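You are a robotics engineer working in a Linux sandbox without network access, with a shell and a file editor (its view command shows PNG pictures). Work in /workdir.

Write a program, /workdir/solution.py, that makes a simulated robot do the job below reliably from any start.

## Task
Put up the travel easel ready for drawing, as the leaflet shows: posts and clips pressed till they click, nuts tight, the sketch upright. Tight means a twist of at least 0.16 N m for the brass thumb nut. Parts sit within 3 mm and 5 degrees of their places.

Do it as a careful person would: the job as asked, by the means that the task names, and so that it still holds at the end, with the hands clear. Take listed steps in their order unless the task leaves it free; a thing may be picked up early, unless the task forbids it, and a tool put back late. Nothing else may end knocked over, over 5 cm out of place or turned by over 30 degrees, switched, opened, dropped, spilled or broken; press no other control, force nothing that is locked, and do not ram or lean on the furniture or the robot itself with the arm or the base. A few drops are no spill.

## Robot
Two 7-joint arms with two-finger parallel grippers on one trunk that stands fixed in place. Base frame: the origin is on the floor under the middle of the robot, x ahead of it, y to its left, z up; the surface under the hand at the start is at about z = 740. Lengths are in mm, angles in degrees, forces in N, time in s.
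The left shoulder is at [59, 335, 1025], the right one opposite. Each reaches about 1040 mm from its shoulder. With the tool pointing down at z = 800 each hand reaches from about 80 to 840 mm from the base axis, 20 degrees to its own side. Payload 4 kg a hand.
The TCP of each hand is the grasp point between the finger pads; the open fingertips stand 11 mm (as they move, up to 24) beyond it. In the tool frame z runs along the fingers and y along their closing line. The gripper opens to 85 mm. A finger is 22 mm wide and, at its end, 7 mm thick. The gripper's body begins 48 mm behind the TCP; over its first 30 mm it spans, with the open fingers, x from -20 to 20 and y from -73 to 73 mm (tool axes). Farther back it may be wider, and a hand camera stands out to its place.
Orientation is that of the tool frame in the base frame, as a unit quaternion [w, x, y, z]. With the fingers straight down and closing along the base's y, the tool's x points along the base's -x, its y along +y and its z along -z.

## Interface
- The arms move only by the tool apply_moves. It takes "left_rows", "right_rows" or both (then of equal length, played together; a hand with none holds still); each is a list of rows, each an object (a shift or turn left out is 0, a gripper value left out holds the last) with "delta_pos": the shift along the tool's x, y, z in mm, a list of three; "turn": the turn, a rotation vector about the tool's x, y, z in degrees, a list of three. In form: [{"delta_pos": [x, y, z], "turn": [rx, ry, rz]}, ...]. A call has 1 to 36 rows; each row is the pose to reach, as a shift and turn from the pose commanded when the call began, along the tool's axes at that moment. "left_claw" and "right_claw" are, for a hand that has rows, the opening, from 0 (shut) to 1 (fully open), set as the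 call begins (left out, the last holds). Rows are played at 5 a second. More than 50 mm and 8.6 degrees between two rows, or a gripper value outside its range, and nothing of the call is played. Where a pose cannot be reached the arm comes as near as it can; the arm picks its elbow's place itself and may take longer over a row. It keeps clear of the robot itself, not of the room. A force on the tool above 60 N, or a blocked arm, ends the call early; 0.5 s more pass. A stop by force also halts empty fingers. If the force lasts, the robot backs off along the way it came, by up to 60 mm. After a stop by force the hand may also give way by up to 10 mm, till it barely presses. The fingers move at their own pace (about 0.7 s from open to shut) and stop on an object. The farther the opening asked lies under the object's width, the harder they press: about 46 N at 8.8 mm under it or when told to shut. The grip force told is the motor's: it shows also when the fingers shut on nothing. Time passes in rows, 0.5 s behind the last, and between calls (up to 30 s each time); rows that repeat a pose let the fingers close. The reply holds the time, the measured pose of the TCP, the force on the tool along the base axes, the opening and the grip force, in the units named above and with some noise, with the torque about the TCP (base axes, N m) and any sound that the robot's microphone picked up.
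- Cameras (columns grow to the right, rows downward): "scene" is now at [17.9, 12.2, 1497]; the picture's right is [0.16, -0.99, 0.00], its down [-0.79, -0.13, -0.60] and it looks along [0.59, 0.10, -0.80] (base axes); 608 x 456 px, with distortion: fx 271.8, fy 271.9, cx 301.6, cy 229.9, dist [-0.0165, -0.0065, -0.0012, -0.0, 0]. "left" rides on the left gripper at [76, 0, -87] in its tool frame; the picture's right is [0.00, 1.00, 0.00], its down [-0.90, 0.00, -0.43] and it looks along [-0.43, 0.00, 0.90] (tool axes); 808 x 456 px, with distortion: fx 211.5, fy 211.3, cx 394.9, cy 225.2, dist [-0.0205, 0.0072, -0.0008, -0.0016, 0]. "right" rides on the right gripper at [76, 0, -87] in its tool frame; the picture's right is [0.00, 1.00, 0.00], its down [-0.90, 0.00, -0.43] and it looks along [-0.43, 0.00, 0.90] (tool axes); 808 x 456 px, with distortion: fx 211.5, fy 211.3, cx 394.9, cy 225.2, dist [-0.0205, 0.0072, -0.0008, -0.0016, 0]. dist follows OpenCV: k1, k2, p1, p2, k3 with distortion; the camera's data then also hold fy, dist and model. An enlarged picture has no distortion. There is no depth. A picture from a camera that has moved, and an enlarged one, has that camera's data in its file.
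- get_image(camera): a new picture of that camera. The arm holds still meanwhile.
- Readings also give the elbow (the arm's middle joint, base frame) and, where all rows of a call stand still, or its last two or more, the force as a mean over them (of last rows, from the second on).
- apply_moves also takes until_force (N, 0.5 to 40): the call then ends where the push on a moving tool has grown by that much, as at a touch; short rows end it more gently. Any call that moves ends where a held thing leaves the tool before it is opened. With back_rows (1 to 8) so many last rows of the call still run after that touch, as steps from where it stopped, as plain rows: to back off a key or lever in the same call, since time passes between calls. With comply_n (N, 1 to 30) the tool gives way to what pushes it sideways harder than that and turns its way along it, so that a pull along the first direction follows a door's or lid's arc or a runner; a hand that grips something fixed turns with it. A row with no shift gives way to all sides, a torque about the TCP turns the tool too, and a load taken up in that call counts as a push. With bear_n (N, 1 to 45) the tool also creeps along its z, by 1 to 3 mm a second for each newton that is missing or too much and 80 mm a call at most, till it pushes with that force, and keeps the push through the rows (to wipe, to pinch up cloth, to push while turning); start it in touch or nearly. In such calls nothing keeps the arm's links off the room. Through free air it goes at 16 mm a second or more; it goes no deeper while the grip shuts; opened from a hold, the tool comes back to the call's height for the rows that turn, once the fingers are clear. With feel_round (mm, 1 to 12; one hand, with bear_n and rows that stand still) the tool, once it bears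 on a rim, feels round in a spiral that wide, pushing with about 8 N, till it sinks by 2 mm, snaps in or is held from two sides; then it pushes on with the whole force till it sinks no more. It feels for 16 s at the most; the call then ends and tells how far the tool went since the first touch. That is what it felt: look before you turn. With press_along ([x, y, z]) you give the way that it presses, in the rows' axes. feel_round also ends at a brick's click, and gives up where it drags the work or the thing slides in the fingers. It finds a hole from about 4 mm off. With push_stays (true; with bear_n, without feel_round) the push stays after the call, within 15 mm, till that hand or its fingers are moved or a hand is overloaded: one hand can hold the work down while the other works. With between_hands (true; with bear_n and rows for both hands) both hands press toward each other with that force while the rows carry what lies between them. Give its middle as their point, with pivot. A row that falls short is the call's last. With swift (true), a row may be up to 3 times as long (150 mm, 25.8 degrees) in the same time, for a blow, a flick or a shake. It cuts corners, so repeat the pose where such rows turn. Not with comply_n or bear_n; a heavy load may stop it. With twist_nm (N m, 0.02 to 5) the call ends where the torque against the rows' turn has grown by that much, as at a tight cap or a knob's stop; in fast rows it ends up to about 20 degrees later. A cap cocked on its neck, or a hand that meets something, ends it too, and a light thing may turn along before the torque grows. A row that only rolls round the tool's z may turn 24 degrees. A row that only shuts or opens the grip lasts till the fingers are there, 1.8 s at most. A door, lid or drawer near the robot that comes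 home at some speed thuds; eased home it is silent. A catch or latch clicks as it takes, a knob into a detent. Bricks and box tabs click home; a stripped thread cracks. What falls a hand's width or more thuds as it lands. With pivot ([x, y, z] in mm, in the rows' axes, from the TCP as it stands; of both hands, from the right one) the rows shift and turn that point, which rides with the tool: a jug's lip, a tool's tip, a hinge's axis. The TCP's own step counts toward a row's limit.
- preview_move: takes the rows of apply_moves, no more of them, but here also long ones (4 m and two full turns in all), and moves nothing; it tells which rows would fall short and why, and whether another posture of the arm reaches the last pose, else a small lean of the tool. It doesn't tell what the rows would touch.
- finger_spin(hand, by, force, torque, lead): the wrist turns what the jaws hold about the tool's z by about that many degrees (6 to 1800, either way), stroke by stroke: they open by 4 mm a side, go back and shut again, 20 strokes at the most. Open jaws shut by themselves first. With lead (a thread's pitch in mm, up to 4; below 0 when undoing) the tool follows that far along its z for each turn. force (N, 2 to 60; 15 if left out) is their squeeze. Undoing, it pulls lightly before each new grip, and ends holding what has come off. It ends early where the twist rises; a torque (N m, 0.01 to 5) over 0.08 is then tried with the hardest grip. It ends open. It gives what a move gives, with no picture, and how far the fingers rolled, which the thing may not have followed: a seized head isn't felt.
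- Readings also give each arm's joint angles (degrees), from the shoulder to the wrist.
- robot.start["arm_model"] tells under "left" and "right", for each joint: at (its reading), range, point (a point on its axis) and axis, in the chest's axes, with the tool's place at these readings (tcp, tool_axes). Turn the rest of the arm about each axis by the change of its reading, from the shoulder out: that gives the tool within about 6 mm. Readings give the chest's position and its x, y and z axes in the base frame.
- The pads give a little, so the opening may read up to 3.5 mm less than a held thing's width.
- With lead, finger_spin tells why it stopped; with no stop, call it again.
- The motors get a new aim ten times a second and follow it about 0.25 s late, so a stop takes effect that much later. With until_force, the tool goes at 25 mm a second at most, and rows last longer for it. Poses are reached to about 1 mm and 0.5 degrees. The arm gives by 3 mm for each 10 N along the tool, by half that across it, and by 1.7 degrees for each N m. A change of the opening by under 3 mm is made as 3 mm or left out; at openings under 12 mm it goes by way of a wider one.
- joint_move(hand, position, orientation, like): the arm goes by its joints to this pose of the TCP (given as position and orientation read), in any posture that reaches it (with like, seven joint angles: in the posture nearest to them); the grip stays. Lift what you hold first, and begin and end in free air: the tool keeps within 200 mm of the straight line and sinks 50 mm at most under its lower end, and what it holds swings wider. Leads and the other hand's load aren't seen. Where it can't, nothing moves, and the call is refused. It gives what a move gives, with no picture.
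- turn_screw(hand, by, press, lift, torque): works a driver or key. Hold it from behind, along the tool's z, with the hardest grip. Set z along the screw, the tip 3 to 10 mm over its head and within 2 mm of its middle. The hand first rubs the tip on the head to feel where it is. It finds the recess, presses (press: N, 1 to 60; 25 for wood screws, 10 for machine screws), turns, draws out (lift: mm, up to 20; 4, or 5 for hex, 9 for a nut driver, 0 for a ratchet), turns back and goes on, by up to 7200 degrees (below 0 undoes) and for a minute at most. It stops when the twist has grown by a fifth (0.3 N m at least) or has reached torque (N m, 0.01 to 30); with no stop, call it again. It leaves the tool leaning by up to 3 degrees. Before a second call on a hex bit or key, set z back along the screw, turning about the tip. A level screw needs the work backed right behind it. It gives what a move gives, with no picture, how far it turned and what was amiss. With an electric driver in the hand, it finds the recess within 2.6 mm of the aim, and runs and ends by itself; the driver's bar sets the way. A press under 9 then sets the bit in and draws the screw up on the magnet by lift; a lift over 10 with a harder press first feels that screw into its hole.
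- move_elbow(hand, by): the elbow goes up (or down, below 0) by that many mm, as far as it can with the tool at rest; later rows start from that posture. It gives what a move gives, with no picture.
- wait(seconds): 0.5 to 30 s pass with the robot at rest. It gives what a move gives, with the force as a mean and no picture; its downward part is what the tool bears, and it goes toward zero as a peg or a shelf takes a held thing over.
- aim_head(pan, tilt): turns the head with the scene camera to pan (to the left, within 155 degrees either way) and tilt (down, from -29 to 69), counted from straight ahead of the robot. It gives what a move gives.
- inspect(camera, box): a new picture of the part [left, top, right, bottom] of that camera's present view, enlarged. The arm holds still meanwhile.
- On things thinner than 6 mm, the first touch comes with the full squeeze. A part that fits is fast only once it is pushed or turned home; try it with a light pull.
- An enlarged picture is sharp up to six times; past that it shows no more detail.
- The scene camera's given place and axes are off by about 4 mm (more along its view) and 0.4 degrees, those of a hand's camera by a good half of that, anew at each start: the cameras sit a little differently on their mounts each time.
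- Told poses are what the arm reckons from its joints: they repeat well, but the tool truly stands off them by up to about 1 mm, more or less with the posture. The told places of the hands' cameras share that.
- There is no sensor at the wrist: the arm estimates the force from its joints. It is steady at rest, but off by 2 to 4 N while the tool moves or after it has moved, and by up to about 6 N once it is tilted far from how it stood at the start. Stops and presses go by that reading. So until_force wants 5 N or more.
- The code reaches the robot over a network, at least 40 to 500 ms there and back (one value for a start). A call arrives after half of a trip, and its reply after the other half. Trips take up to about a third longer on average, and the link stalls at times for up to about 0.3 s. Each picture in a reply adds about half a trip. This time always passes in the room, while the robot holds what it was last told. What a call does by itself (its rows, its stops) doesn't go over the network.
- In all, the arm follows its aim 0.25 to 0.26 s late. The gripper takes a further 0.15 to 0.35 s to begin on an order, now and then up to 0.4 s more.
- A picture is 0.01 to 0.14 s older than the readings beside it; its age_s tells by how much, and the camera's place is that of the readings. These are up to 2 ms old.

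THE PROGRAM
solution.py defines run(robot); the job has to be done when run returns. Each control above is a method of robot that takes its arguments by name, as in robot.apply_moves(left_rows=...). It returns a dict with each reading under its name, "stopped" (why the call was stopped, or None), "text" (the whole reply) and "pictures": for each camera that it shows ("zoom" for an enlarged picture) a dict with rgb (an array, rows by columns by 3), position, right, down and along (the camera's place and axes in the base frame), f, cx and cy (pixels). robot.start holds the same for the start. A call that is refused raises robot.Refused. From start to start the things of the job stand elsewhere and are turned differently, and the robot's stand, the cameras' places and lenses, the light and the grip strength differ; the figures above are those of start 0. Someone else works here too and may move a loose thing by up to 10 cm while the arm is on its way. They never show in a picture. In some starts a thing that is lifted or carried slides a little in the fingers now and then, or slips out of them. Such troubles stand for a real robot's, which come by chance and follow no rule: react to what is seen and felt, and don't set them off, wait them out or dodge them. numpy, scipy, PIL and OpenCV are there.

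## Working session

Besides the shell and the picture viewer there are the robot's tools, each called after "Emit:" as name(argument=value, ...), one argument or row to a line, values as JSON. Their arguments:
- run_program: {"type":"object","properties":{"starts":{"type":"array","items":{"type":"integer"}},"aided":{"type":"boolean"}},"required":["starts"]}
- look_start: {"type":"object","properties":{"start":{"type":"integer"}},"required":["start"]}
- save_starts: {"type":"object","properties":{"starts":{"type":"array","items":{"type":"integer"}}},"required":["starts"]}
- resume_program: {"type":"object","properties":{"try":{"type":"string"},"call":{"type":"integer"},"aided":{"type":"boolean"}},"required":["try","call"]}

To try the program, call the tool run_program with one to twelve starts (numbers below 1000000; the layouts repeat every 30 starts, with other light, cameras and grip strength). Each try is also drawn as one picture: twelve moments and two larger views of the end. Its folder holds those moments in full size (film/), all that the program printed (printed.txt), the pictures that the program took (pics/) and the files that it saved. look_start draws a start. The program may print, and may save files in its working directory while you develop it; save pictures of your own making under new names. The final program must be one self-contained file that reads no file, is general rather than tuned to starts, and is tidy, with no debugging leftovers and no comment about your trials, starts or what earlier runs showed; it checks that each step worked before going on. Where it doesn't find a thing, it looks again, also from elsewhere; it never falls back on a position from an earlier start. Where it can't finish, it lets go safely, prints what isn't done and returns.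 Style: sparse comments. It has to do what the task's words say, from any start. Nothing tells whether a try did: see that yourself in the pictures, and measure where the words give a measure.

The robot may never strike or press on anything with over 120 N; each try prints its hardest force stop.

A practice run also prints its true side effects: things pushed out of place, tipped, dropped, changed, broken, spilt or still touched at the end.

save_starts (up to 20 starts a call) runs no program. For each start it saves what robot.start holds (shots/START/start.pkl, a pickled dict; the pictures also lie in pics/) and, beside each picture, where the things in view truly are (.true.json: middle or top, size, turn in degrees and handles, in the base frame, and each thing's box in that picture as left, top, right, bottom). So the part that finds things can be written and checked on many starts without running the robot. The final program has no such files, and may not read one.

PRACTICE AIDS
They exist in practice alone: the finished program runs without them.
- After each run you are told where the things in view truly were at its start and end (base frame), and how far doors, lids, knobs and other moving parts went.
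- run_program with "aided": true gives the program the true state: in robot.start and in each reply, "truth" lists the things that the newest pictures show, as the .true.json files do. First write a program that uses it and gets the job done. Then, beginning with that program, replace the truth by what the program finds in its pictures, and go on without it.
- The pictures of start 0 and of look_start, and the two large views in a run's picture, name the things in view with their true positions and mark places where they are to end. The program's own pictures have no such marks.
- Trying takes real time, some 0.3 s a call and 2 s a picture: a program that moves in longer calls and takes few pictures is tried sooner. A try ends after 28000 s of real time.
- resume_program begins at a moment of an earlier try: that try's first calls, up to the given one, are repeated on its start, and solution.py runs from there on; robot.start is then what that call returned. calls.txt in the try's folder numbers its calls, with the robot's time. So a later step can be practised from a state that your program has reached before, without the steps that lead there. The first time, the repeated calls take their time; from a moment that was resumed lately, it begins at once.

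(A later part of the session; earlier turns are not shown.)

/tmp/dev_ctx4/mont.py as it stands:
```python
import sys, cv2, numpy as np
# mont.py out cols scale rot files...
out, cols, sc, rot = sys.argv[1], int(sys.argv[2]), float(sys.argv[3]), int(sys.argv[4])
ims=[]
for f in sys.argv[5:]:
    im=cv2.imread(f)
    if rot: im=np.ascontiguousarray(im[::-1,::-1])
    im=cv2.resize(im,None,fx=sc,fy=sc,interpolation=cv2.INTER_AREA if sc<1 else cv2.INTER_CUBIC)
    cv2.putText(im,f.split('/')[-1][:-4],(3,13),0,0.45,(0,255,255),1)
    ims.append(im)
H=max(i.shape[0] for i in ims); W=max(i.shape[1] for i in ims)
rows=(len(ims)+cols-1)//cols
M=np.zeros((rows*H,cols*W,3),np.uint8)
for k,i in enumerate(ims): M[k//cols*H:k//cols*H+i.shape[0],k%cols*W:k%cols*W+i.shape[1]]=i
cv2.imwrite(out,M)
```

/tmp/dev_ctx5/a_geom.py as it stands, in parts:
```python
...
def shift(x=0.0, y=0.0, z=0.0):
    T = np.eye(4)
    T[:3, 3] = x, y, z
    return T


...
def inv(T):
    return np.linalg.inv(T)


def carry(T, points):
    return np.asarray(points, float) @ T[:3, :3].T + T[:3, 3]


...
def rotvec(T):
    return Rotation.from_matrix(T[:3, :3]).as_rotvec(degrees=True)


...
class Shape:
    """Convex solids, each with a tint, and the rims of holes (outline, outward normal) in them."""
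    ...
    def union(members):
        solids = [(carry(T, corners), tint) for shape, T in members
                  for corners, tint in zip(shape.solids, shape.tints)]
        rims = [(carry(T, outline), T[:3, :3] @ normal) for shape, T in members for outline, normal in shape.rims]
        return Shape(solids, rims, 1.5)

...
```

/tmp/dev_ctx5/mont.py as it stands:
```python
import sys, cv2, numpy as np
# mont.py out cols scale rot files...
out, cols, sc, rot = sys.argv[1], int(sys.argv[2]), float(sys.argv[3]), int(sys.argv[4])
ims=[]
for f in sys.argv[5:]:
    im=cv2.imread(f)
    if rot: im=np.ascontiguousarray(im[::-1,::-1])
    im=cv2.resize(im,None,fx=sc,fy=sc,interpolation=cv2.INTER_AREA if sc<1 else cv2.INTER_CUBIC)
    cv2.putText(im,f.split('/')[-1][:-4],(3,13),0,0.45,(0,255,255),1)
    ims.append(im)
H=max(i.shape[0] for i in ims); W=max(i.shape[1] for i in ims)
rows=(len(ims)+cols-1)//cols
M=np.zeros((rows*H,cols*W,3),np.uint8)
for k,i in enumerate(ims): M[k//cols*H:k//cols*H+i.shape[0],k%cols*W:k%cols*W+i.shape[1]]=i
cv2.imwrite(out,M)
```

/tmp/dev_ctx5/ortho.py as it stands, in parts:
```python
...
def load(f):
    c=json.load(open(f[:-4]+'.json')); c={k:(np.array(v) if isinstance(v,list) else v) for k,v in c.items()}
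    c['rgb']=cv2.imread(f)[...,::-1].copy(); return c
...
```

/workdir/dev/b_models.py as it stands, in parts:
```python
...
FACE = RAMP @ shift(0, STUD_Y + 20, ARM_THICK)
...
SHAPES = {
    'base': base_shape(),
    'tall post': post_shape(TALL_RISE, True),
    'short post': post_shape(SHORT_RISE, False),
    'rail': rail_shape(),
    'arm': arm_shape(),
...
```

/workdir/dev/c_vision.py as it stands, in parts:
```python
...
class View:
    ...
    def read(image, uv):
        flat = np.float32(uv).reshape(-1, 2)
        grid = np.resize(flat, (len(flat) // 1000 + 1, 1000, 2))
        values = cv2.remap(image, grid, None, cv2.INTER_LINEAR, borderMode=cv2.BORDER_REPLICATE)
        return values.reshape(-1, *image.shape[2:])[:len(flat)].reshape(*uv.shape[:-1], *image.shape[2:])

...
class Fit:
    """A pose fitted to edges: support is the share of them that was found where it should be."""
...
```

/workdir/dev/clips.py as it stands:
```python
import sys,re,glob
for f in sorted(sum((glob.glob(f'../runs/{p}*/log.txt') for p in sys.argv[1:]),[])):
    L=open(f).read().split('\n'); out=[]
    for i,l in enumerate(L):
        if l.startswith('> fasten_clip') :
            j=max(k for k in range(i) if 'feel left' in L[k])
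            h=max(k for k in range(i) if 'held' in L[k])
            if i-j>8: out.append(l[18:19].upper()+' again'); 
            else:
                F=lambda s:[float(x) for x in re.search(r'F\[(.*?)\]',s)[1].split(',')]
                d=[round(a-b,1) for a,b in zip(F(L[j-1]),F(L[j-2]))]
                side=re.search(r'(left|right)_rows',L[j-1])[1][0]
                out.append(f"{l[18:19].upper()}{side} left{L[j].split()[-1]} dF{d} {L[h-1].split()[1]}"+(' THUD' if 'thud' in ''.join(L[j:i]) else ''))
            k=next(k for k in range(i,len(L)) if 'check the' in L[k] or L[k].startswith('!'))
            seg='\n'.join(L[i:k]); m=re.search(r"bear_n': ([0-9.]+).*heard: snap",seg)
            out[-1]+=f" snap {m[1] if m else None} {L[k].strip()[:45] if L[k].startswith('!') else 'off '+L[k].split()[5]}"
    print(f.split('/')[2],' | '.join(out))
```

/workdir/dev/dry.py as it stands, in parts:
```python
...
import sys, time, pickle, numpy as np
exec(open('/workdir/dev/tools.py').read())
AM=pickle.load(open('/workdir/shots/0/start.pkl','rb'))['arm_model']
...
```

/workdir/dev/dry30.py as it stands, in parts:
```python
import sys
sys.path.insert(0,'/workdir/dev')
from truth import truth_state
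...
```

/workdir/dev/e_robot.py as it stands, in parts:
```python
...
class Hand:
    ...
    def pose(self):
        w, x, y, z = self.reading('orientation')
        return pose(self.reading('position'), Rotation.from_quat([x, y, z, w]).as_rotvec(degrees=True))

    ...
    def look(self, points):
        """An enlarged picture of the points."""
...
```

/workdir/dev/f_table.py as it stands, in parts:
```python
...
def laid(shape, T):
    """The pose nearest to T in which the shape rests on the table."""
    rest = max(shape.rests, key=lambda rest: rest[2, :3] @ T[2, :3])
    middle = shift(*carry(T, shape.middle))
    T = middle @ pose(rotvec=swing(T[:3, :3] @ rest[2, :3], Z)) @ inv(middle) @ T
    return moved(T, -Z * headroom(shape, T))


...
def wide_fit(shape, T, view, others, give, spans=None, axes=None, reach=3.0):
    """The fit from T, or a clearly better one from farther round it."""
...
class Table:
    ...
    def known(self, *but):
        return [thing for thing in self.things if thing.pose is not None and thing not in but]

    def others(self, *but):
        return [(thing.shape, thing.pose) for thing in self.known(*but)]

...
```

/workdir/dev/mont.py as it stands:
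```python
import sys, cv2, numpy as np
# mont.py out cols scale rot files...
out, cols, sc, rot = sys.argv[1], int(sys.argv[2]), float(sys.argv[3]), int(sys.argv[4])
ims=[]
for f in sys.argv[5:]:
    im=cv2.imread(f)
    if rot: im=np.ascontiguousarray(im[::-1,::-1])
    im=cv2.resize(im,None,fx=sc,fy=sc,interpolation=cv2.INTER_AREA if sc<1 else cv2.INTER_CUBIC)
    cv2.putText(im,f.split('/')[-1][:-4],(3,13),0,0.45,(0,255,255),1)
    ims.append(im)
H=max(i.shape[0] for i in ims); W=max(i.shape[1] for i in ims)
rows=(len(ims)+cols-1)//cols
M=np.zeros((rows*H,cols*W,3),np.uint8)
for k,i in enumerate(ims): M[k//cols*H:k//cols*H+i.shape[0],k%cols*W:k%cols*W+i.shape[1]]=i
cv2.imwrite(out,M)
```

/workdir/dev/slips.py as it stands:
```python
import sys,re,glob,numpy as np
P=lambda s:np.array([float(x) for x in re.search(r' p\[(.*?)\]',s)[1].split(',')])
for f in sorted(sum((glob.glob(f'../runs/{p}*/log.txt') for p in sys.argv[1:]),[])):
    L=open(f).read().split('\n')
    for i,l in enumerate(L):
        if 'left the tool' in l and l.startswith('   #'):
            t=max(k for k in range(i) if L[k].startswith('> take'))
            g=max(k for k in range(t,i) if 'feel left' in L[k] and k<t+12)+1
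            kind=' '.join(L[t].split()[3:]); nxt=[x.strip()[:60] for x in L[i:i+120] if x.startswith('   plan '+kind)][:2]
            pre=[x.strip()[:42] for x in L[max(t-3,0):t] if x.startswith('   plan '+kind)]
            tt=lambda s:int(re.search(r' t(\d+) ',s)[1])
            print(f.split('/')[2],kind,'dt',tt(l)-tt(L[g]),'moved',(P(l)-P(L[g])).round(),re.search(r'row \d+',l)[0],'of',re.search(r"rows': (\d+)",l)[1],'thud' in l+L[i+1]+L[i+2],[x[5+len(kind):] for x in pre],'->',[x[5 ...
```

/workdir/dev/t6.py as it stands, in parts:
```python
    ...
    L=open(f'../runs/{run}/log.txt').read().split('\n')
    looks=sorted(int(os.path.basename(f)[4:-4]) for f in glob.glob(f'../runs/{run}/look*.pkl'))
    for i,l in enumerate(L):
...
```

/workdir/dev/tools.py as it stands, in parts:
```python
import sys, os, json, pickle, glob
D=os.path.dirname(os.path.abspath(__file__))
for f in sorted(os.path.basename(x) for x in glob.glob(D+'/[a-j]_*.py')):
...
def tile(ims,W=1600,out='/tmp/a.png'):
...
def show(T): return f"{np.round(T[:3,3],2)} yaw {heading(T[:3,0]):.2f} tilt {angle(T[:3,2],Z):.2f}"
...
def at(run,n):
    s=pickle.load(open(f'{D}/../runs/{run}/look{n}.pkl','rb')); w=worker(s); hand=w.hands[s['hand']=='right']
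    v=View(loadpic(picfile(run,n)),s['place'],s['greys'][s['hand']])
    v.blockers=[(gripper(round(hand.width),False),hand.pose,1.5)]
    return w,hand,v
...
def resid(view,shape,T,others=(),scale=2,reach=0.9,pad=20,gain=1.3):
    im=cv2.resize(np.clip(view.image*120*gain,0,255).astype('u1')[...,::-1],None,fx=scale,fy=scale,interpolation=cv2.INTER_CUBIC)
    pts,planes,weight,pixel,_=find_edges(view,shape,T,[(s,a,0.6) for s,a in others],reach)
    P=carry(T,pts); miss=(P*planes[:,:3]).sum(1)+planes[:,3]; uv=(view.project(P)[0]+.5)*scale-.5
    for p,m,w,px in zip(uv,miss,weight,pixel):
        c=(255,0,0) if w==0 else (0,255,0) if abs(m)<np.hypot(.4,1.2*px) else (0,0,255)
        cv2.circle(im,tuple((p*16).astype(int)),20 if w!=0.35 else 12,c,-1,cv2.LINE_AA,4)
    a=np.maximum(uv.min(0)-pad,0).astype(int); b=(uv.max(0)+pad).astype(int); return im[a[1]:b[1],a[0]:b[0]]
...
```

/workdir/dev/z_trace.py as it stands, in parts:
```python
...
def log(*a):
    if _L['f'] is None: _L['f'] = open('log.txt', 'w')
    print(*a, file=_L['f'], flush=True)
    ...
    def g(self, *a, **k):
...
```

```bash
cd /workdir/dev; python3 clips.py 021 022 023; python3 slips.py 02
```

```text
021_start11 Ll left0.2 dF[-0.9, 0.2, 1.6] 1.00/0.98 snap 23.44 off left | Rr left0.2 dF[0.4, -1.1, 0.5] 1.00/1.00 snap 39.59 off left
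021_start24 Ll left0.3 dF[-1.1, 0.3, -1.8] 1.00/0.90 snap 31.75 off left | Rl left1.0 dF[-0.3, -0.3, 3.5] 1.00/0.98 snap 38.89 off left
021_start30 
021_start9 Ll left0.3 dF[2.5, -1.0, 2.7] 0.97/0.97 snap 29.2 off left | Rr left0.5 dF[2.7, 1.8, 3.0] 1.00/0.98 snap None off right | R again snap 38.54 off right
022_start15 Ll left0.1 dF[0.4, -1.3, 4.8] 1.00/0.95 snap 20.59 off left | Rl left0.3 dF[0.3, 0.2, -0.2] 1.00/0.87 snap 20.91 off left
022_start19 Ll left0.6 dF[-1.7, -0.2, 1.8] 0.99/0.99 snap 22.89 off left | Rr left0.5 dF[0.9, -0.8, 2.5] 1.00/0.98 snap 27.07 off right
022_start2 Lr left0.3 dF[0.0, 1.0, 1.7] 0.99/1.00 snap 29.96 off left | Rr left1.2 dF[0.7, -1.2, 3.3] 0.98/0.98 snap 22.52 off right
022_start25 Ll left0.5 dF[1.2, 1.0, 1.8] 1.00/0.86 snap 23.11 off left
023_start10 Ll left1.3 dF[-2.4, -1.0, 1.7] 1.00/1.00 snap 31.03 off left | Rl left1.2 dF[2.6, -0.2, 1.9] 1.00/1.00 snap 29.21 off left
023_start3 Ll left0.8 dF[3.1, 0.8, 3.6] 1.00/0.97 snap 29.7 off left | Rl left0.5 dF[-2.2, -1.0, 0.3] 1.00/0.99 snap 29.48 off left
023_start4 Ll left4.5 dF[1.7, -0.6, 2.3] 1.00/0.98 snap None off left | L again snap 36.83 off left | Rr left0.7 dF[1.0, 1.5, 1.9] 1.00/0.77 snap 23.02 off right
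023_start5 Ll left0.7 dF[0.1, 0.3, 1.8] 1.00/0.95 snap 36.87 off left | Rl left0.8 dF[1.8, -0.8, 2.6] 1.00/0.99 snap 20.41 off left
023_start55 Ll left7.1 dF[-0.3, -1.6, 2.9] 1.00/0.94 THUD snap None off left | Ll left-0.1 dF[0.1, 2.9, 3.1] 1.00/0.96 snap 32.53 off left | Rr left20.7 dF[-9.2, 1.1, -6.2] 0.75/0.94 THUD snap None ! fasten_clip: the right hand stopped short:  | Rl left8.0 dF[0.8, -0.3, -1.5] 1.00/0.99 THUD snap None off left | Rl left0.5 dF[0.0, 0.4, 2.4] 0.90/0.93 snap 32.02 off left
023_start6 Ll left1.0 dF[0.6, 0.6, 2.0] 0.96/0.99 snap 31.33 off left | Rl left0.7 dF[-0.1, 0.8, 2.8] 1.00/0.96 snap 29.8 off left
023_start7 Ll left0.3 dF[0.5, -2.1, 2.8] 1.00/1.00 snap 30.7 off left | R again snap None off left
023_start8 Ll left0.8 dF[-0.1, 1.2, 3.6] 0.99/0.97 snap 20.38 off left | Rl left0.9 dF[1.1, -0.1, 3.3] 1.00/0.98 snap 28.91 off left
022_start19 bottle dt 2 moved [-1.  1. 35.] row 5 of 5 False [' at [624. -85. 740.] cost 0.3 0'] -> [' at [620. -91. 740.] cost 1.0']
023_start10 arm dt 2 moved [ 0.  1. 34.] row 4 of 5 False [' at [ 526. -202.  740.] cost 2.0 0'] -> [' at [ 527. -201.  740.] cost 1.2']
023_start10 eraser dt 4 moved [-78. 116. 101.] row 8 of 18 True [' at [ 714. -341.  740.] cost 0.'] -> [' at [ 653. -260.  740.] cost ']
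023_start5 eraser dt 13 moved [ 96. 115.  19.] row 7 of 14 False [' at [ 345. -128.  740.] cost 0.'] -> []
023_start7 clip dt 4 moved [ -0.  -0. 195.] row 5 of 21 False [' at [ 665. -256.  750.] cost 0.2 '] -> [' at [ 667. -378.  765.] cost 6.', ' at [ 665. -244.  765.] cost 2.']
```

```bash
cd /workdir/dev; grep -h "feel left" -B3 ../runs/023_start{55,7,5,8}/log.txt | grep -A1 "until_force': 8" | grep -B1 "feel left \(2[0-9]\|[4-9]\)\.[0-9]" | cut -c1-260; cat ../runs/023_start55/printed.txt; ls ../runs/023_start55 | head -20; ls ../runs/023_start55/film
```

```text
   #319 apply_moves {'left_rows': 15, 'until_force': 8} t1032 p[514.1,206.0,917.2] F[1.1,-1.2,3.4] w40.0 g40.3 j[11,42,-2,72,-4,85,-14] STOP stopped in row 13 (left hand): the force on the tool changed by as much as was asked; the commanded pose now lies on th
     feel left 7.1
--
   #526 apply_moves {'right_rows': 15, 'until_force': 8} t1406 p[512.9,78.4,914.8] F[-3.4,-0.5,-1.5] w40.0 g40.7 j[42,54,8,45,-12,89,-34] STOP stopped in row 4 (right hand): the force on the tool changed by as much as was asked; the commanded pose now lies on 
     feel left 20.7
--
   #572 apply_moves {'left_rows': 14, 'until_force': 8} t1491 p[505.3,77.7,922.6] F[2.2,0.7,1.4] w40.0 g39.6 j[20,39,-13,75,4,74,-33] STOP stopped in row 13 (left hand): the force on the tool changed by as much as was asked; the commanded pose now lies on the 
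     feel left 8.0
--
   #186 apply_moves {'right_rows': 12, 'until_force': 8} t407 p[505.6,144.8,852.4] F[-1.4,1.8,1.4] w20.1 g38.4 j[59,47,5,78,25,43,-71] STOP stopped in row 11 (right hand): the force on the tool changed by as much as was asked; the commanded pose now lies on th
     feel left 4.7
--
   #179 apply_moves {'right_rows': 15, 'until_force': 8} t426 p[393.9,28.5,794.5] F[1.5,-0.8,2.9] w20.0 g39.8 j[12,47,-14,122,-99,32,-14] STOP stopped in row 15 (right hand): the force on the tool changed by as much as was asked; the commanded pose now lies on
     feel left 4.2
the left clip: it is not in its place
the left clip: the clip did not come between the fingers
the left clip: the easel is not where it was
the right clip: the clip cannot be gripped
the right clip: the right hand stopped short: stopped in row 3 (right hand): the force on the tool passed its limit at 76 N (the readings are from after the stop); the commanded pose is now the measured one
the right clip: it is not in its place
the right clip: the easel is not where it was
the pencil: the pencil cannot be gripped
the pencil: the pencil cannot be gripped
the pencil: the pencil cannot be gripped
the pencil: the pencil cannot be gripped
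the pencil: the pencil cannot be gripped
the pencil: the pencil cannot be gripped
the pencil: the pencil cannot be gripped
the pencil: the pencil cannot be gripped
Not done: the pencil.
on easel: 16, calls 895, real 2250 s
calls.txt
film
film.png
log.txt
look1.pkl
look100.pkl
look107.pkl
look112.pkl
look119.pkl
look129.pkl
look136.pkl
look143.pkl
look146.pkl
look153.pkl
look158.pkl
look164.pkl
look171.pkl
look176.pkl
look184.pkl
look187.pkl
00_0s.png
01_64s.png
02_115s.png
03_162s.png
04_258s.png
05_365s.png
06_647s.png
07_1024s.png
08_1265s.png
09_1482s.png
10_1823s.png
11_2111s.png
```

```bash
cd /workdir/dev; for s in 5 8 55; do echo == $s; grep -B8 -A3 "! measure_easel" ../runs/023_start$s/log.txt | cut -c1-170; ls ../runs/023_start$s | grep fail; done
```

```text
== 5
   #449 apply_moves {'right_rows': 6} t1361 p[336.0,94.8,897.6] F[0.6,0.8,2.1] w0.0 g32.1 j[52,35,-8,87,5,58,-59]
> send_home right
   #450 preview_move {'right_rows': 24}
   #451 apply_moves {'right_rows': 21, 'right_claw': 1.0} t1366 p[429.3,-474.3,1007.2] F[1.1,1.2,3.6] w85.3 g0.0 j[-13,14,11,97,-3,69,18]
   #452 apply_moves {'right_rows': 5, 'right_claw': 1.0} t1368 p[399.4,-569.1,1030.5] F[0.2,1.4,-0.3] w85.3 g0.1 j[-24,16,15,92,-4,73,30]
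   #453 apply_moves {'left_rows': 1, 'left_claw': 1.0} t1370 p[565.9,101.7,978.2] F[-1.1,0.1,-0.5] w85.3 g0.0 j[28,40,10,61,-8,84,-21]
> check the right clip left
> measure_easel  
! measure_easel: the easel is not where it was
     fits 0.22/0.77 0.42/0.87 0.28/0.78 0.25/0.81 0.43/0.85 0.25/0.80
! check: the easel is not where it was
     fits 0.22/0.77 0.42/0.87 0.28/0.78 0.25/0.81 0.43/0.85 0.25/0.80
v0454_fail_measure_easel.jpg
== 8
> send_home right
   #318 preview_move {'right_rows': 27}
   #319 apply_moves {'right_rows': 21, 'right_claw': 1.0} t963 p[445.6,-404.3,999.1] F[-0.1,2.2,-1.1] w84.8 g0.2 j[-14,14,-4,99,1,67,3]
   #320 apply_moves {'right_rows': 2} t964 p[443.6,-403.9,1000.3] F[0.3,1.1,-2.2] w84.8 g0.1 j[-14,14,-4,99,1,67,3]
   #321 apply_moves {'right_rows': 8, 'right_claw': 1.0} t966 p[399.2,-570.5,1030.0] F[1.7,1.5,-0.8] w84.8 g0.1 j[-35,16,1,91,-1,73,27]
   #322 apply_moves {'left_rows': 1, 'left_claw': 1.0} t968 p[574.5,210.4,976.8] F[-1.3,1.1,-0.4] w84.8 g0.0 j[13,36,2,68,-2,80,-12]
> check the left clip left
> measure_easel  
! measure_easel: the easel is not where it was
     fits 0.19/0.66 0.38/0.65 0.32/0.67 0.22/0.68 0.40/0.64 0.33/0.68
! check: the easel is not where it was
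     fits 0.19/0.66 0.38/0.65 0.32/0.67 0.22/0.68 0.40/0.64 0.33/0.68
v0323_fail_measure_easel.jpg
== 55
   #449 apply_moves {'right_rows': 6} t1269 p[288.7,202.1,896.5] F[-0.9,-0.2,-0.2] w0.0 g23.9 j[58,45,-16,69,12,68,-72]
> send_home right
   #450 preview_move {'right_rows': 27}
   #451 apply_moves {'right_rows': 21, 'right_claw': 1.0} t1274 p[445.3,-386.6,998.0] F[-1.7,0.1,-0.9] w85.2 g0.1 j[-9,14,-1,100,0,66,2]
   #452 apply_moves {'right_rows': 8, 'right_claw': 1.0} t1277 p[398.7,-569.8,1029.1] F[-2.3,0.2,0.8] w85.2 g0.2 j[-32,16,5,91,-2,73,28]
   #453 apply_moves {'left_rows': 1, 'left_claw': 1.0} t1279 p[515.1,207.9,977.2] F[-0.5,0.4,-0.6] w84.8 g0.1 j[26,29,18,83,-10,75,-8]
> check the left clip left
> measure_easel  
! measure_easel: the easel is not where it was
     fits 0.23/0.69 0.49/0.83 0.22/0.69 0.32/0.74 0.49/0.83 0.32/0.73
! check: the easel is not where it was
     fits 0.23/0.69 0.49/0.83 0.22/0.69 0.32/0.74 0.49/0.83 0.32/0.73
--
   #665 apply_moves {'right_rows': 6} t1670 p[277.8,69.6,896.7] F[-3.3,0.4,-0.7] w0.0 g32.5 j[48,30,-19,98,11,54,-70] | stops so far: 1, the hardest at 76 N
> send_home right
   #666 preview_move {'right_rows': 25}
   #667 apply_moves {'right_rows': 21, 'right_claw': 1.0} t1675 p[436.3,-436.6,999.1] F[-2.4,0.9,-1.5] w85.2 g0.0 j[-17,14,-1,99,0,67,10] | stops so far: 1, the hardest a
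   #668 apply_moves {'right_rows': 6, 'right_claw': 1.0} t1677 p[398.9,-569.8,1031.2] F[-2.3,0.6,1.1] w85.2 g0.1 j[-31,16,5,91,-1,74,28] | stops so far: 1, the hardest at
   #669 apply_moves {'left_rows': 1, 'left_claw': 1.0} t1679 p[506.3,76.5,974.9] F[1.0,-1.0,-0.4] w85.2 g0.0 j[12,38,-30,72,15,79,-42] | stops so far: 1, the hardest at 7
> check the right clip left
> measure_easel  
! measure_easel: the easel is not where it was
     fits 0.22/0.72 0.32/0.84 0.34/0.83 0.24/0.80 0.35/0.81 0.26/0.73
! check: the easel is not where it was
     fits 0.22/0.72 0.32/0.84 0.34/0.83 0.24/0.80 0.35/0.81 0.26/0.73
v0454_fail_measure_easel.jpg
v0670_fail_measure_easel.jpg
```

```bash
cd /workdir/dev; python3 mont.py /tmp/a.png 2 1 0 ../runs/023_start5/v0454_fail_measure_easel.jpg ../runs/023_start8/v0323_fail_measure_easel.jpg ../runs/023_start55/v0454_fail_measure_easel.jpg ../runs/023_start55/v0670_fail_measure_easel.jpg
```

```text
(no output)
```

View /tmp/a.png

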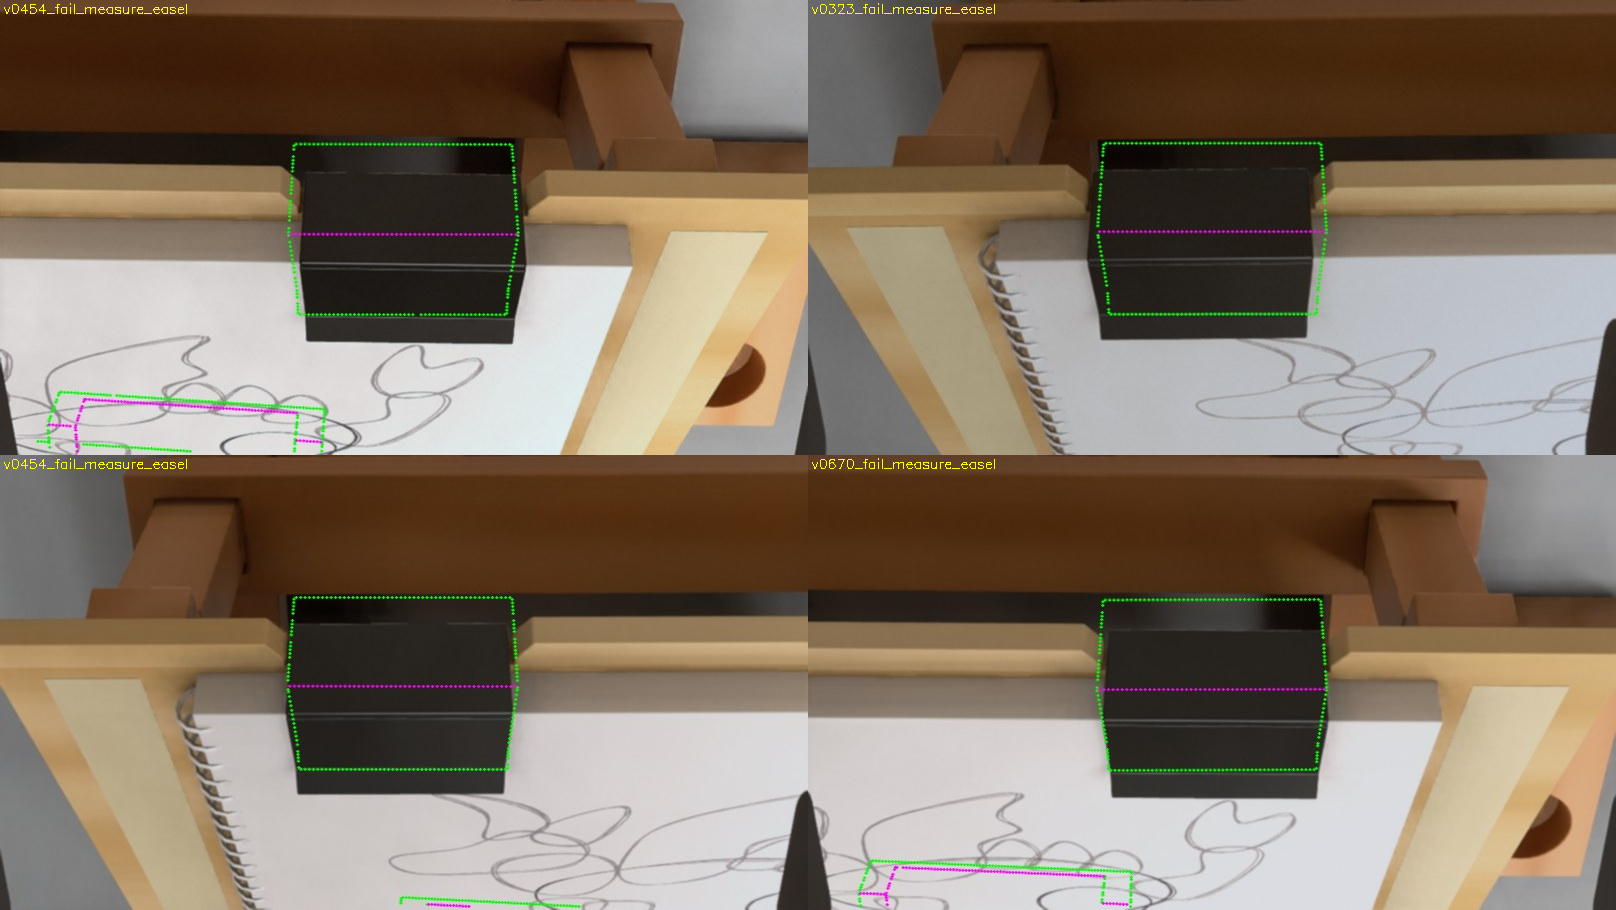

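```bash
cd /workdir/dev; cat > /tmp/t.py <<'E'
exec(open('/workdir/dev/tools.py').read().replace("os.path.dirname(os.path.abspath(__file__))","'/workdir/dev'"))
ims=[]
for run,n in (('023_start5',454),('023_start8',323),('023_start55',454),('023_start55',670)):
    w,hand,v=at(run,n); e=w.easel
    near=[t for t in w.table.known() if t.kind=='clip']; near=min(near,key=lambda t:np.linalg.norm(t.middle-hand.pose[:3,3])).middle
    oth=w.table.others(e)
    for give in ((3,3,.6,.2,.2,.5),):
        fit=wide_fit(e.shape,laid(SHAPES['base'],e.pose),v,oth,give,(12,12,0,0,0,2),shift(*near))
        print(run,fit.support,show(fit.pose),show(e.pose))
    ims.append(resid(v,e.shape,fit.pose,oth,scale=1,pad=500))
tile(ims,W=1640)
E
python3 /tmp/t.py
```

```text
023_start5 0.41907527899595765 [449.   162.08 740.08] yaw -88.84 tilt 0.06 [454.23 162.97 740.26] yaw -88.13 tilt 0.11
023_start8 0.38279179663908186 [463.59 146.52 739.82] yaw -88.29 tilt 0.13 [466.13 145.55 739.93] yaw -89.88 tilt 0.13
023_start55 0.48598640018911154 [407.95 140.52 739.91] yaw -87.65 tilt 0.07 [410.86 139.48 739.93] yaw -88.14 tilt 0.10
023_start55 0.315432667795408 [391.07 138.49 739.97] yaw -88.61 tilt 0.14 [396.76 138.56 739.95] yaw -88.21 tilt 0.04
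```

View /tmp/a.png

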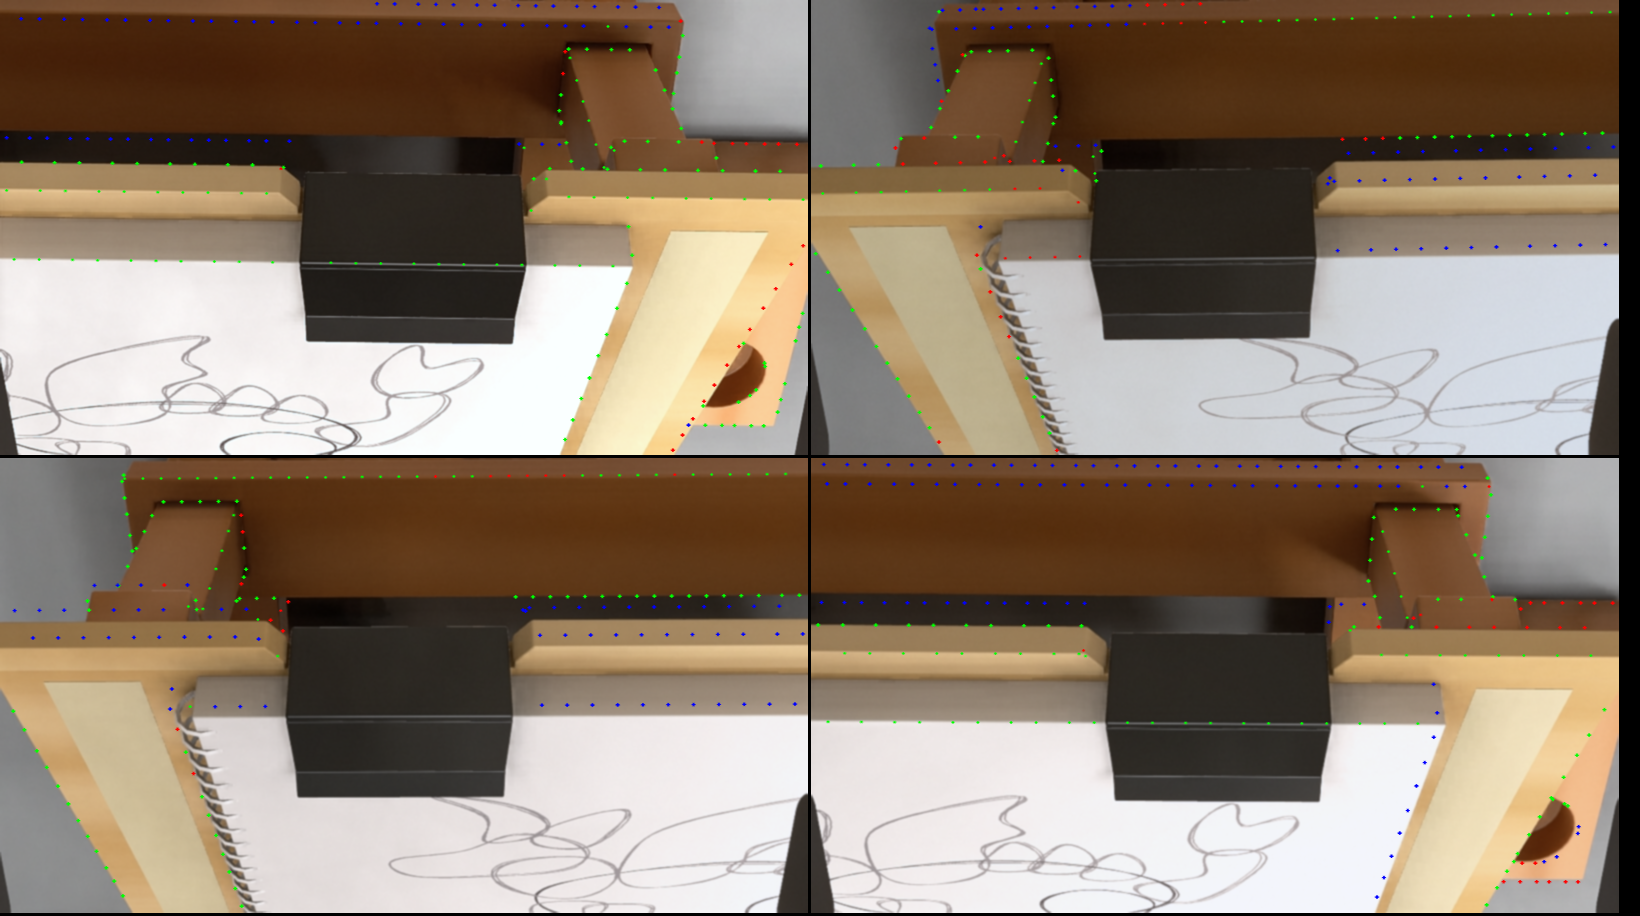

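```bash
cd /workdir/dev; cat > /tmp/t.py <<'E'
exec(open('/workdir/dev/tools.py').read().replace("os.path.dirname(os.path.abspath(__file__))","'/workdir/dev'"))
import re
for run in sorted(glob.glob('../runs/023*')+glob.glob('../runs/022*')):
    run=os.path.basename(run); out=[]
    for f in sorted(glob.glob(f'../runs/{run}/look*.pkl'),key=lambda f:int(re.search(r'look(\d+)',f)[1])):
        n=int(re.search(r'look(\d+)',f)[1]); s=pickle.load(open(f,'rb'))
        if len(s['members']) not in (13,14) or s['things'][0][1] is None: continue
        w,hand,v=at(run,n); e=w.easel
        c=carry(inv(e.pose),hand.pose[:3,3])
        if not (abs(c[0])<100 and 60<c[1]<170 and 150<c[2]<270): continue
        M=w.table.members; low=Shape.union(M[:11]); top=Shape.union(M[11:13])
        oth=w.table.others(e)+([(hand.thing.shape,hand.pose@hand.held)] if hand.thing else [])
        E=laid(SHAPES['base'],e.pose); ax=shift(*carry(E@FACE,(np.sign(c[0])*65,150,0)))
        ft=wide_fit(top,E,v,oth,(3,3,.05,.05,.05,.7),(12,12,0,0,0,2),ax)
        fl=wide_fit(low,ft.pose,v,oth+[(top,ft.pose)],(3,3,.05,.05,.05,.7),(4,4,0,0,0,1),ax)
        p=carry(FACE,(np.sign(c[0])*65,150,0)); d=carry(inv(fl.pose)@ft.pose,p)-p
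        out.append(f"{'H' if hand.thing else 'c'}{len(M)-12} {ft.support:.2f} {fl.support:.2f} d({d[0]:.1f},{d[1]:.1f},{rotvec(inv(fl.pose)@ft.pose)[2]:.1f})")
    print(run,' | '.join(out),flush=True)
E
python3 /tmp/t.py
```

```text
022_start15 H1 0.99 0.83 d(0.7,-2.2,-0.3) | c1 0.93 0.83 d(0.3,-2.1,0.2) | H2 0.95 0.87 d(1.5,-2.9,0.1) | c2 0.70 0.96 d(1.9,-1.9,0.2)
022_start19 H1 1.00 0.79 d(1.1,-2.4,-0.1) | c1 0.89 0.90 d(0.8,-2.0,-0.1) | H2 0.64 0.44 d(-0.5,-1.2,-0.1) | c2 0.82 0.77 d(1.1,-0.7,0.1)
022_start2 H1 0.76 0.73 d(2.4,0.6,-0.9) | c1 0.92 0.96 d(0.8,-1.3,-0.1) | H2 0.82 0.83 d(2.1,-2.7,-0.1) | c2 0.93 0.83 d(1.3,-1.2,0.2)
022_start25 H1 0.94 0.86 d(0.7,-2.4,-0.4) | c1 0.89 0.88 d(0.1,-2.0,0.1)
023_start10 H1 0.96 0.91 d(1.7,-1.6,-0.0) | c1 0.82 0.96 d(-4.6,-1.1,0.0) | H2 0.86 0.81 d(0.5,-1.6,-0.0) | c2 0.66 0.95 d(0.2,-1.1,0.1)
023_start3 H1 0.95 0.76 d(1.1,-1.7,-0.2) | c1 0.92 0.83 d(0.6,-1.2,-0.1) | H2 0.88 0.92 d(-0.2,-1.9,0.0) | c2 0.68 0.88 d(-0.3,-1.5,0.1)
023_start4 H1 0.87 0.83 d(1.7,-2.4,0.0) | c1 0.81 0.86 d(-0.4,-1.7,0.1) | c1 0.70 0.96 d(1.3,0.0,0.0) | c1 0.83 0.93 d(-0.0,-1.6,0.1) | H2 0.94 0.95 d(1.1,-1.5,-0.3) | c2 0.74 0.87 d(-0.4,-1.4,0.1)
023_start5 H1 0.93 0.75 d(0.3,-3.2,0.1) | c1 0.80 0.97 d(0.6,-1.5,-0.2) | H2 0.86 0.79 d(0.6,-2.7,-0.2) | c2 0.74 0.76 d(0.3,-1.8,0.2) | c2 0.86 0.89 d(0.6,-0.1,-0.0)
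023_start55 H1 1.00 0.78 d(0.4,-3.2,0.1) | c1 0.94 0.89 d(0.8,-1.9,0.0) | c1 0.82 1.00 d(0.6,0.3,0.3) | H1 1.00 0.78 d(0.4,-3.0,-0.1) | c1 0.91 0.83 d(0.7,-2.5,-0.0) | c1 0.89 1.00 d(1.5,0.7,0.3) | c1 0.78 1.00 d(0.3,0.1,0.3) | H2 1.00 0.78 d(2.1,-2.5,-0.0) | H2 1.00 0.92 d(2.3,-2.8,0.0) | c2 0.87 0.91 d(-0.2,-0.2,0.1) | H2 0.99 0.69 d(1.6,-3.2,0.1) | H2 1.00 0.84 d(1.5,-2.9,0.1) | c2 0.68 0.74 d(1.6,-2.0,-0.0) | c2 0.86 0.94 d(-0.1,-0.1,0.1) | H2 0.70 0.00 d(0.0,0.0,-0.0) | c2 0.66 0.85 d(1.3,-2.5,0.1) | c2 0.87 0.97 d(0.1,0.0,0.1)
023_start6 H1 1.00 0.79 d(0.9,-1.6,-0.4) | c1 0.91 0.95 d(0.9,-2.0,0.0) | H2 0.93 0.94 d(1.1,-2.0,0.0) | c2 0.99 0.94 d(0.9,-1.9,0.1)
023_start7 H1 0.96 0.67 d(4.8,-2.9,0.1) | c1 0.88 0.96 d(0.3,-1.1,-0.0) | c2 0.41 0.71 d(0.5,-1.0,0.0) | c2 0.96 0.87 d(0.8,-1.5,0.1) | c2 0.55 0.84 d(3.0,1.1,-0.9)
023_start8 H1 0.98 0.77 d(-0.8,-3.2,-0.1) | c1 0.91 0.85 d(-0.4,-2.5,0.0) | c1 0.82 0.90 d(-0.2,0.0,0.1) | H2 1.00 0.81 d(0.8,-2.4,-0.0) | c2 0.65 0.87 d(0.4,-2.2,-0.0)
```

```bash
cd /workdir/dev; cat > /tmp/t.py <<'E'
exec(open('/workdir/dev/tools.py').read().replace("os.path.dirname(os.path.abspath(__file__))","'/workdir/dev'"))
import re
A=[]
for run in sorted(glob.glob('../runs/023*')+glob.glob('../runs/022*')):
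    run=os.path.basename(run); out=[]; L=[]
    for f in sorted(glob.glob(f'../runs/{run}/look*.pkl'),key=lambda f:int(re.search(r'look(\d+)',f)[1])):
        n=int(re.search(r'look(\d+)',f)[1]); s=pickle.load(open(f,'rb'))
        if len(s['members'])==12: last=n
        if len(s['members'])!=13 or s['things'][0][1] is None: continue
        w,hand,v=at(run,n); e=w.easel
        c=carry(inv(e.pose),hand.pose[:3,3])
        if hand.thing and abs(c[0])<100 and 60<c[1]<170 and 150<c[2]<270: break
    w0,h0,v0=at(run,last)
    M=w.table.members; low=Shape.union(M[:5]+M[6:11]); top=Shape.union(M[11:13]); rail=Shape.union(M[5:6])
    v.blockers.append((hand.thing.shape,hand.pose@hand.held,1))
    E=laid(SHAPES['base'],w0.easel.pose); p=carry(FACE,(-65,150,7.5)); ax=E@shift(*p)
    ft=wide_fit(top,E,v,[],(3,3,.05,.05,.05,.7),(5,5,0,0,0,1),ax)
    ft=Fit(top,ft.pose,[v,v0],[],(3,3,3,1,1,1),ax,3)
    fl=Fit(low,E,[v,v0],[(top,ft.pose),(rail,E)],(3,3,1,.3,.3,1),ax,3)
    fr=Fit(rail,fl.pose,[v,v0],[(top,ft.pose),(low,fl.pose)],(3,3,3,.3,.3,1),ax,3)
    d=carry(inv(fl.pose)@ft.pose,p)-p; q=np.array([-100,68,58]); dr=carry(inv(fl.pose)@fr.pose,q)-q
    print(run,h0.name[0],hand.name[0],f'{ft.support:.2f} {fl.support:.2f} {fr.support:.2f}','top',d@FACE[:3,:3],rotvec(inv(fl.pose)@ft.pose),'rail',dr,'z low',round(carry(fl.pose,p)[2]-740-p[2],2),'eye',carry(inv(E),v.place[:3,3]).round(),carry(inv(E),v0.place[:3,3]).round(),flush=True)
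E
python3 /tmp/t.py
```

```text
022_start15 l l 0.82 0.84 1.00 top [ 2.23 -0.09  0.89] [ 0.26  0.06 -0.15] rail [-0.78 -2.39 -3.36] z low 0.49 eye [-62. 230. 245.] [ 76.  54. 327.]
022_start19 l l 0.86 0.62 1.00 top [ 1.32 -0.83  1.37] [ 0.03 -0.09 -0.05] rail [-0.99 -1.16 -1.69] z low 0.12 eye [-65. 211. 274.] [ 75.  56. 330.]
022_start2 l r 0.79 0.63 0.80 top [1.51 0.18 0.91] [0.17 0.08 0.01] rail [-0.16  0.65 -0.33] z low 0.46 eye [-67. 151. 298.] [197. -74. 270.]
022_start25 l l 0.78 0.82 1.00 top [1.57 0.41 0.78] [ 0.15  0.03 -0.2 ] rail [-0.93 -1.34 -2.76] z low 0.21 eye [-62. 236. 249.] [ 77.  55. 333.]
023_start10 l l 0.85 0.91 0.97 top [ 0.3  -0.17  1.01] [ 0.18 -0.04  0.08] rail [ 0.13 -0.64 -1.59] z low 0.29 eye [-68. 179. 291.] [ 25.  59. 345.]
023_start3 l l 0.87 0.74 0.96 top [ 0.48 -2.03  0.88] [ 0.15 -0.12  0.14] rail [-0.42 -1.98 -2.29] z low 0.6 eye [-63. 209. 270.] [ 28.  53. 341.]
023_start4 l l 0.86 0.79 0.99 top [ 0.33 -0.25  1.46] [ 0.08 -0.07  0.08] rail [-0.26 -1.16 -1.75] z low 0.34 eye [-63. 210. 278.] [ 75.  55. 333.]
023_start5 l l 0.58 0.76 0.99 top [ 0.62 -1.64  0.67] [-0.19 -0.04 -0.08] rail [-1.   -1.53 -2.61] z low 0.41 eye [-66. 233. 246.] [ 79.  56. 328.]
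023_start55 l l 0.89 0.73 1.00 top [ 3.2  -0.14  0.74] [ 0.21  0.08 -0.16] rail [-0.65 -1.34 -3.56] z low 0.08 eye [-63. 230. 245.] [ 76.  53. 329.]
023_start6 l l 0.85 0.66 0.97 top [ 1.11 -1.66  1.33] [ 0.31 -0.53 -0.04] rail [-0.36 -2.01 -1.8 ] z low 0.24 eye [-64. 208. 268.] [ 75.  56. 325.]
023_start7 l l 0.54 0.51 1.00 top [ 3.45 -1.57  1.76] [ 0.12  0.   -0.02] rail [-0.14 -1.31 -1.29] z low 0.57 eye [-66. 210. 270.] [ 77.  57. 325.]
023_start8 l l 0.67 0.68 0.99 top [0.85 0.13 1.29] [ 0.15 -0.32 -0.24] rail [-0.31 -1.36 -3.19] z low -0.21 eye [-62. 230. 250.] [ 74.  55. 328.]
```

```bash
cd /workdir; python3 - <<'E'
import json,glob
d=json.load(open(sorted(glob.glob('shots/3/pics/*scene*.true.json'))[0]))
for k,v in d.items():
    if isinstance(v,list):
        for x in v: print({a:b for a,b in x.items() if a!='box'})
    else: print(k,v)
E
ls runs/023_start3 | grep -v "look\|^v0\|state"
```

```text
time_s 0.0
{'name': 'travel easel base', 'centre': [563.0, 67.0, 751.0], 'size': [328.0, 180.0, 22.0], 'yaw': -88.0, 'tilt': 0, 'foot_top_z': [740.0, 762.0]}
{'name': 'easel cross rail', 'centre': [584.0, 269.0, 746.0], 'size': [266.0, 34.0, 12.0], 'yaw': 1.0, 'tilt': 0, 'foot_top_z': [740.0, 752.0]}
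{'name': 'sloping easel arm', 'centre': [379.0, 116.0, 762.0], 'size': [20.0, 188.0, 44.0], 'yaw': 1.0, 'tilt': 0, 'foot_top_z': [740.0, 784.0]}
{'name': 'sloping easel arm', 'centre': [595.0, -212.0, 762.0], 'size': [20.0, 188.0, 44.0], 'yaw': -90.0, 'tilt': 0, 'foot_top_z': [740.0, 784.0]}
{'name': 'easel ledge', 'centre': [589.0, 361.0, 752.0], 'size': [280.0, 42.0, 25.0], 'yaw': -11.0, 'tilt': 0, 'foot_top_z': [740.0, 765.0]}
{'name': 'notched plywood board', 'centre': [681.0, 506.0, 824.0], 'size': [280.0, 14.0, 157.0], 'yaw': -2.0, 'tilt': 0, 'foot_top_z': [746.0, 903.0]}
{'name': 'spiral drawing pad', 'centre': [678.0, 452.0, 820.0], 'size': [212.0, 9.0, 148.0], 'yaw': -2.0, 'tilt': 0, 'foot_top_z': [746.0, 894.0]}
{'name': 'green drafting pencil', 'centre': [434.0, 35.0, 756.0], 'size': [172.0, 8.0, 7.0], 'yaw': -93.0, 'tilt': 0, 'foot_top_z': [752.0, 759.0]}
{'name': 'blue gum eraser', 'centre': [431.0, -117.0, 753.0], 'size': [40.0, 14.0, 26.0], 'yaw': 64.0, 'tilt': 0, 'foot_top_z': [740.0, 766.0]}
{'name': 'sealed sepia bottle', 'centre': [715.0, -10.0, 776.0], 'size': [29.0, 29.0, 72.0], 'yaw': -14.0, 'tilt': 0, 'foot_top_z': [740.0, 812.0]}
{'name': 'short easel post', 'centre': [707.0, -333.0, 750.0], 'size': [20.0, 20.0, 56.0], 'yaw': -4.0, 'tilt': 90, 'foot_top_z': [740.0, 760.0]}
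{'name': 'short easel post', 'centre': [651.0, -410.0, 750.0], 'size': [20.0, 20.0, 56.0], 'yaw': -69.0, 'tilt': 90, 'foot_top_z': [740.0, 760.0]}
{'name': 'tall easel post', 'centre': [521.0, -262.0, 804.0], 'size': [26.0, 20.0, 120.0], 'yaw': 0.0, 'tilt': 0, 'foot_top_z': [744.0, 864.0]}
{'name': 'tall easel post', 'centre': [569.0, -262.0, 804.0], 'size': [26.0, 20.0, 120.0], 'yaw': -90.0, 'tilt': 0, 'foot_top_z': [744.0, 864.0]}
{'name': 'brass thumb nut', 'centre': [383.0, -271.0, 746.0], 'size': [24.0, 24.0, 13.0], 'yaw': 165.0, 'tilt': 0, 'foot_top_z': [740.0, 753.0]}
{'name': 'brass thumb nut', 'centre': [621.0, -164.0, 746.0], 'size': [24.0, 24.0, 13.0], 'yaw': 117.0, 'tilt': 0, 'foot_top_z': [740.0, 753.0]}
calls.txt
film
film.png
log.txt
pics
printed.txt
solution.py
```

```bash
cd /workdir/dev; cat > checks.py <<'E'
import sys,re,glob,numpy as np,collections
np.set_printoptions(precision=1,suppress=True,linewidth=200)
D=collections.defaultdict(list)
for f in sorted(sum((glob.glob(f'../runs/{p}*/log.txt') for p in sys.argv[1:]),[])):
    for m in re.finditer(r'check the (.*?) off (\S+) \[(.*?)\] (\S+) (\S+)',open(f).read()):
        D[m[1]].append([float(m[2]),*map(float,m[3].split()),float(m[4]),float(m[5])])
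for k,v in D.items():
    v=np.array(v); g=v[v[:,0]<3]
    print(f'{k:17}',len(g),'/',len(v),'off',g[:,0].mean().round(1),g[:,0].max(),'d',np.median(g[:,1:7],0),'sup',np.sort(g[:,7])[:3].tolist(),'tint',g[:,8].min())
E
python3 checks.py 021 022 023
```

```text
left tall post    16 / 16 off 0.5 0.8 d [ 0.   0.  -0.1  0.   0.1  0. ] sup [0.92, 0.93, 0.94] tint 0.97
right tall post   16 / 16 off 0.4 0.6 d [ 0.  -0.4 -0.1 -0.2  0.  -0.1] sup [0.94, 0.94, 0.95] tint 0.98
left short post   16 / 16 off 0.4 0.6 d [-0.5 -0.1  0.   0.  -0.1  0. ] sup [0.84, 0.85, 0.86] tint 0.98
right short post  16 / 16 off 0.4 0.6 d [-0.3  0.   0.2  0.  -0.2  0.1] sup [0.85, 0.88, 0.9] tint 0.96
rail              15 / 15 off 0.5 1.0 d [ 0.2  0.3  0.   0.  -0.1 -0.1] sup [0.94, 0.98, 0.98] tint 0.91
left arm          15 / 15 off 0.6 1.3 d [-0.1 -0.2  0.3 -0.4  0.1  0. ] sup [0.84, 0.89, 0.9] tint 0.91
right arm         15 / 15 off 0.4 1.0 d [-0.1 -0.1  0.1 -0.3  0.1 -0.1] sup [0.91, 0.93, 0.93] tint 0.57
ledge             15 / 15 off 1.2 1.5 d [ 0.1 -1.   0.5  0.2  0.1  0. ] sup [0.71, 0.92, 0.93] tint 0.58
left nut          15 / 15 off 1.0 1.3 d [-0.1  1.1  0.6  0.1  0.1  0. ] sup [0.91, 0.91, 0.91] tint 0.58
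right nut         15 / 15 off 1.0 1.4 d [-0.1  0.7  0.8 -0.1 -0.2  0. ] sup [0.89, 0.91, 0.91] tint 0.21
board             15 / 15 off 0.8 1.3 d [ 0.1  0.   0.4  0.  -0.1  0.1] sup [0.69, 0.74, 0.76] tint 0.87
pad               16 / 17 off 1.0 1.8 d [ 0.5 -0.1 -0.9  0.  -0.4  0.1] sup [0.64, 0.96, 0.96] tint 0.69
left clip         17 / 19 off 1.3 2.2 d [ 0.9  0.1  0.9 -1.1 -0.1  0. ] sup [0.82, 0.9, 0.93] tint 0.86
right clip        15 / 21 off 1.1 2.1 d [-0.2  0.4  0.7 -0.9  0.   0.1] sup [0.92, 0.92, 0.94] tint 0.82
eraser            13 / 14 off 0.5 0.7 d [ 0.2  0.  -0.1 -0.1 -0.1  0. ] sup [0.97, 0.98, 0.98] tint 0.47
bottle            13 / 14 off 0.5 0.9 d [-0.1  0.1  0.   0.   0.   0. ] sup [0.87, 0.88, 0.92] tint 0.52
pencil            12 / 12 off 1.0 2.4 d [ 0.5  0.1  0.1  0.  -0.2  0.1] sup [0.66, 0.79, 0.88] tint 0.5
```

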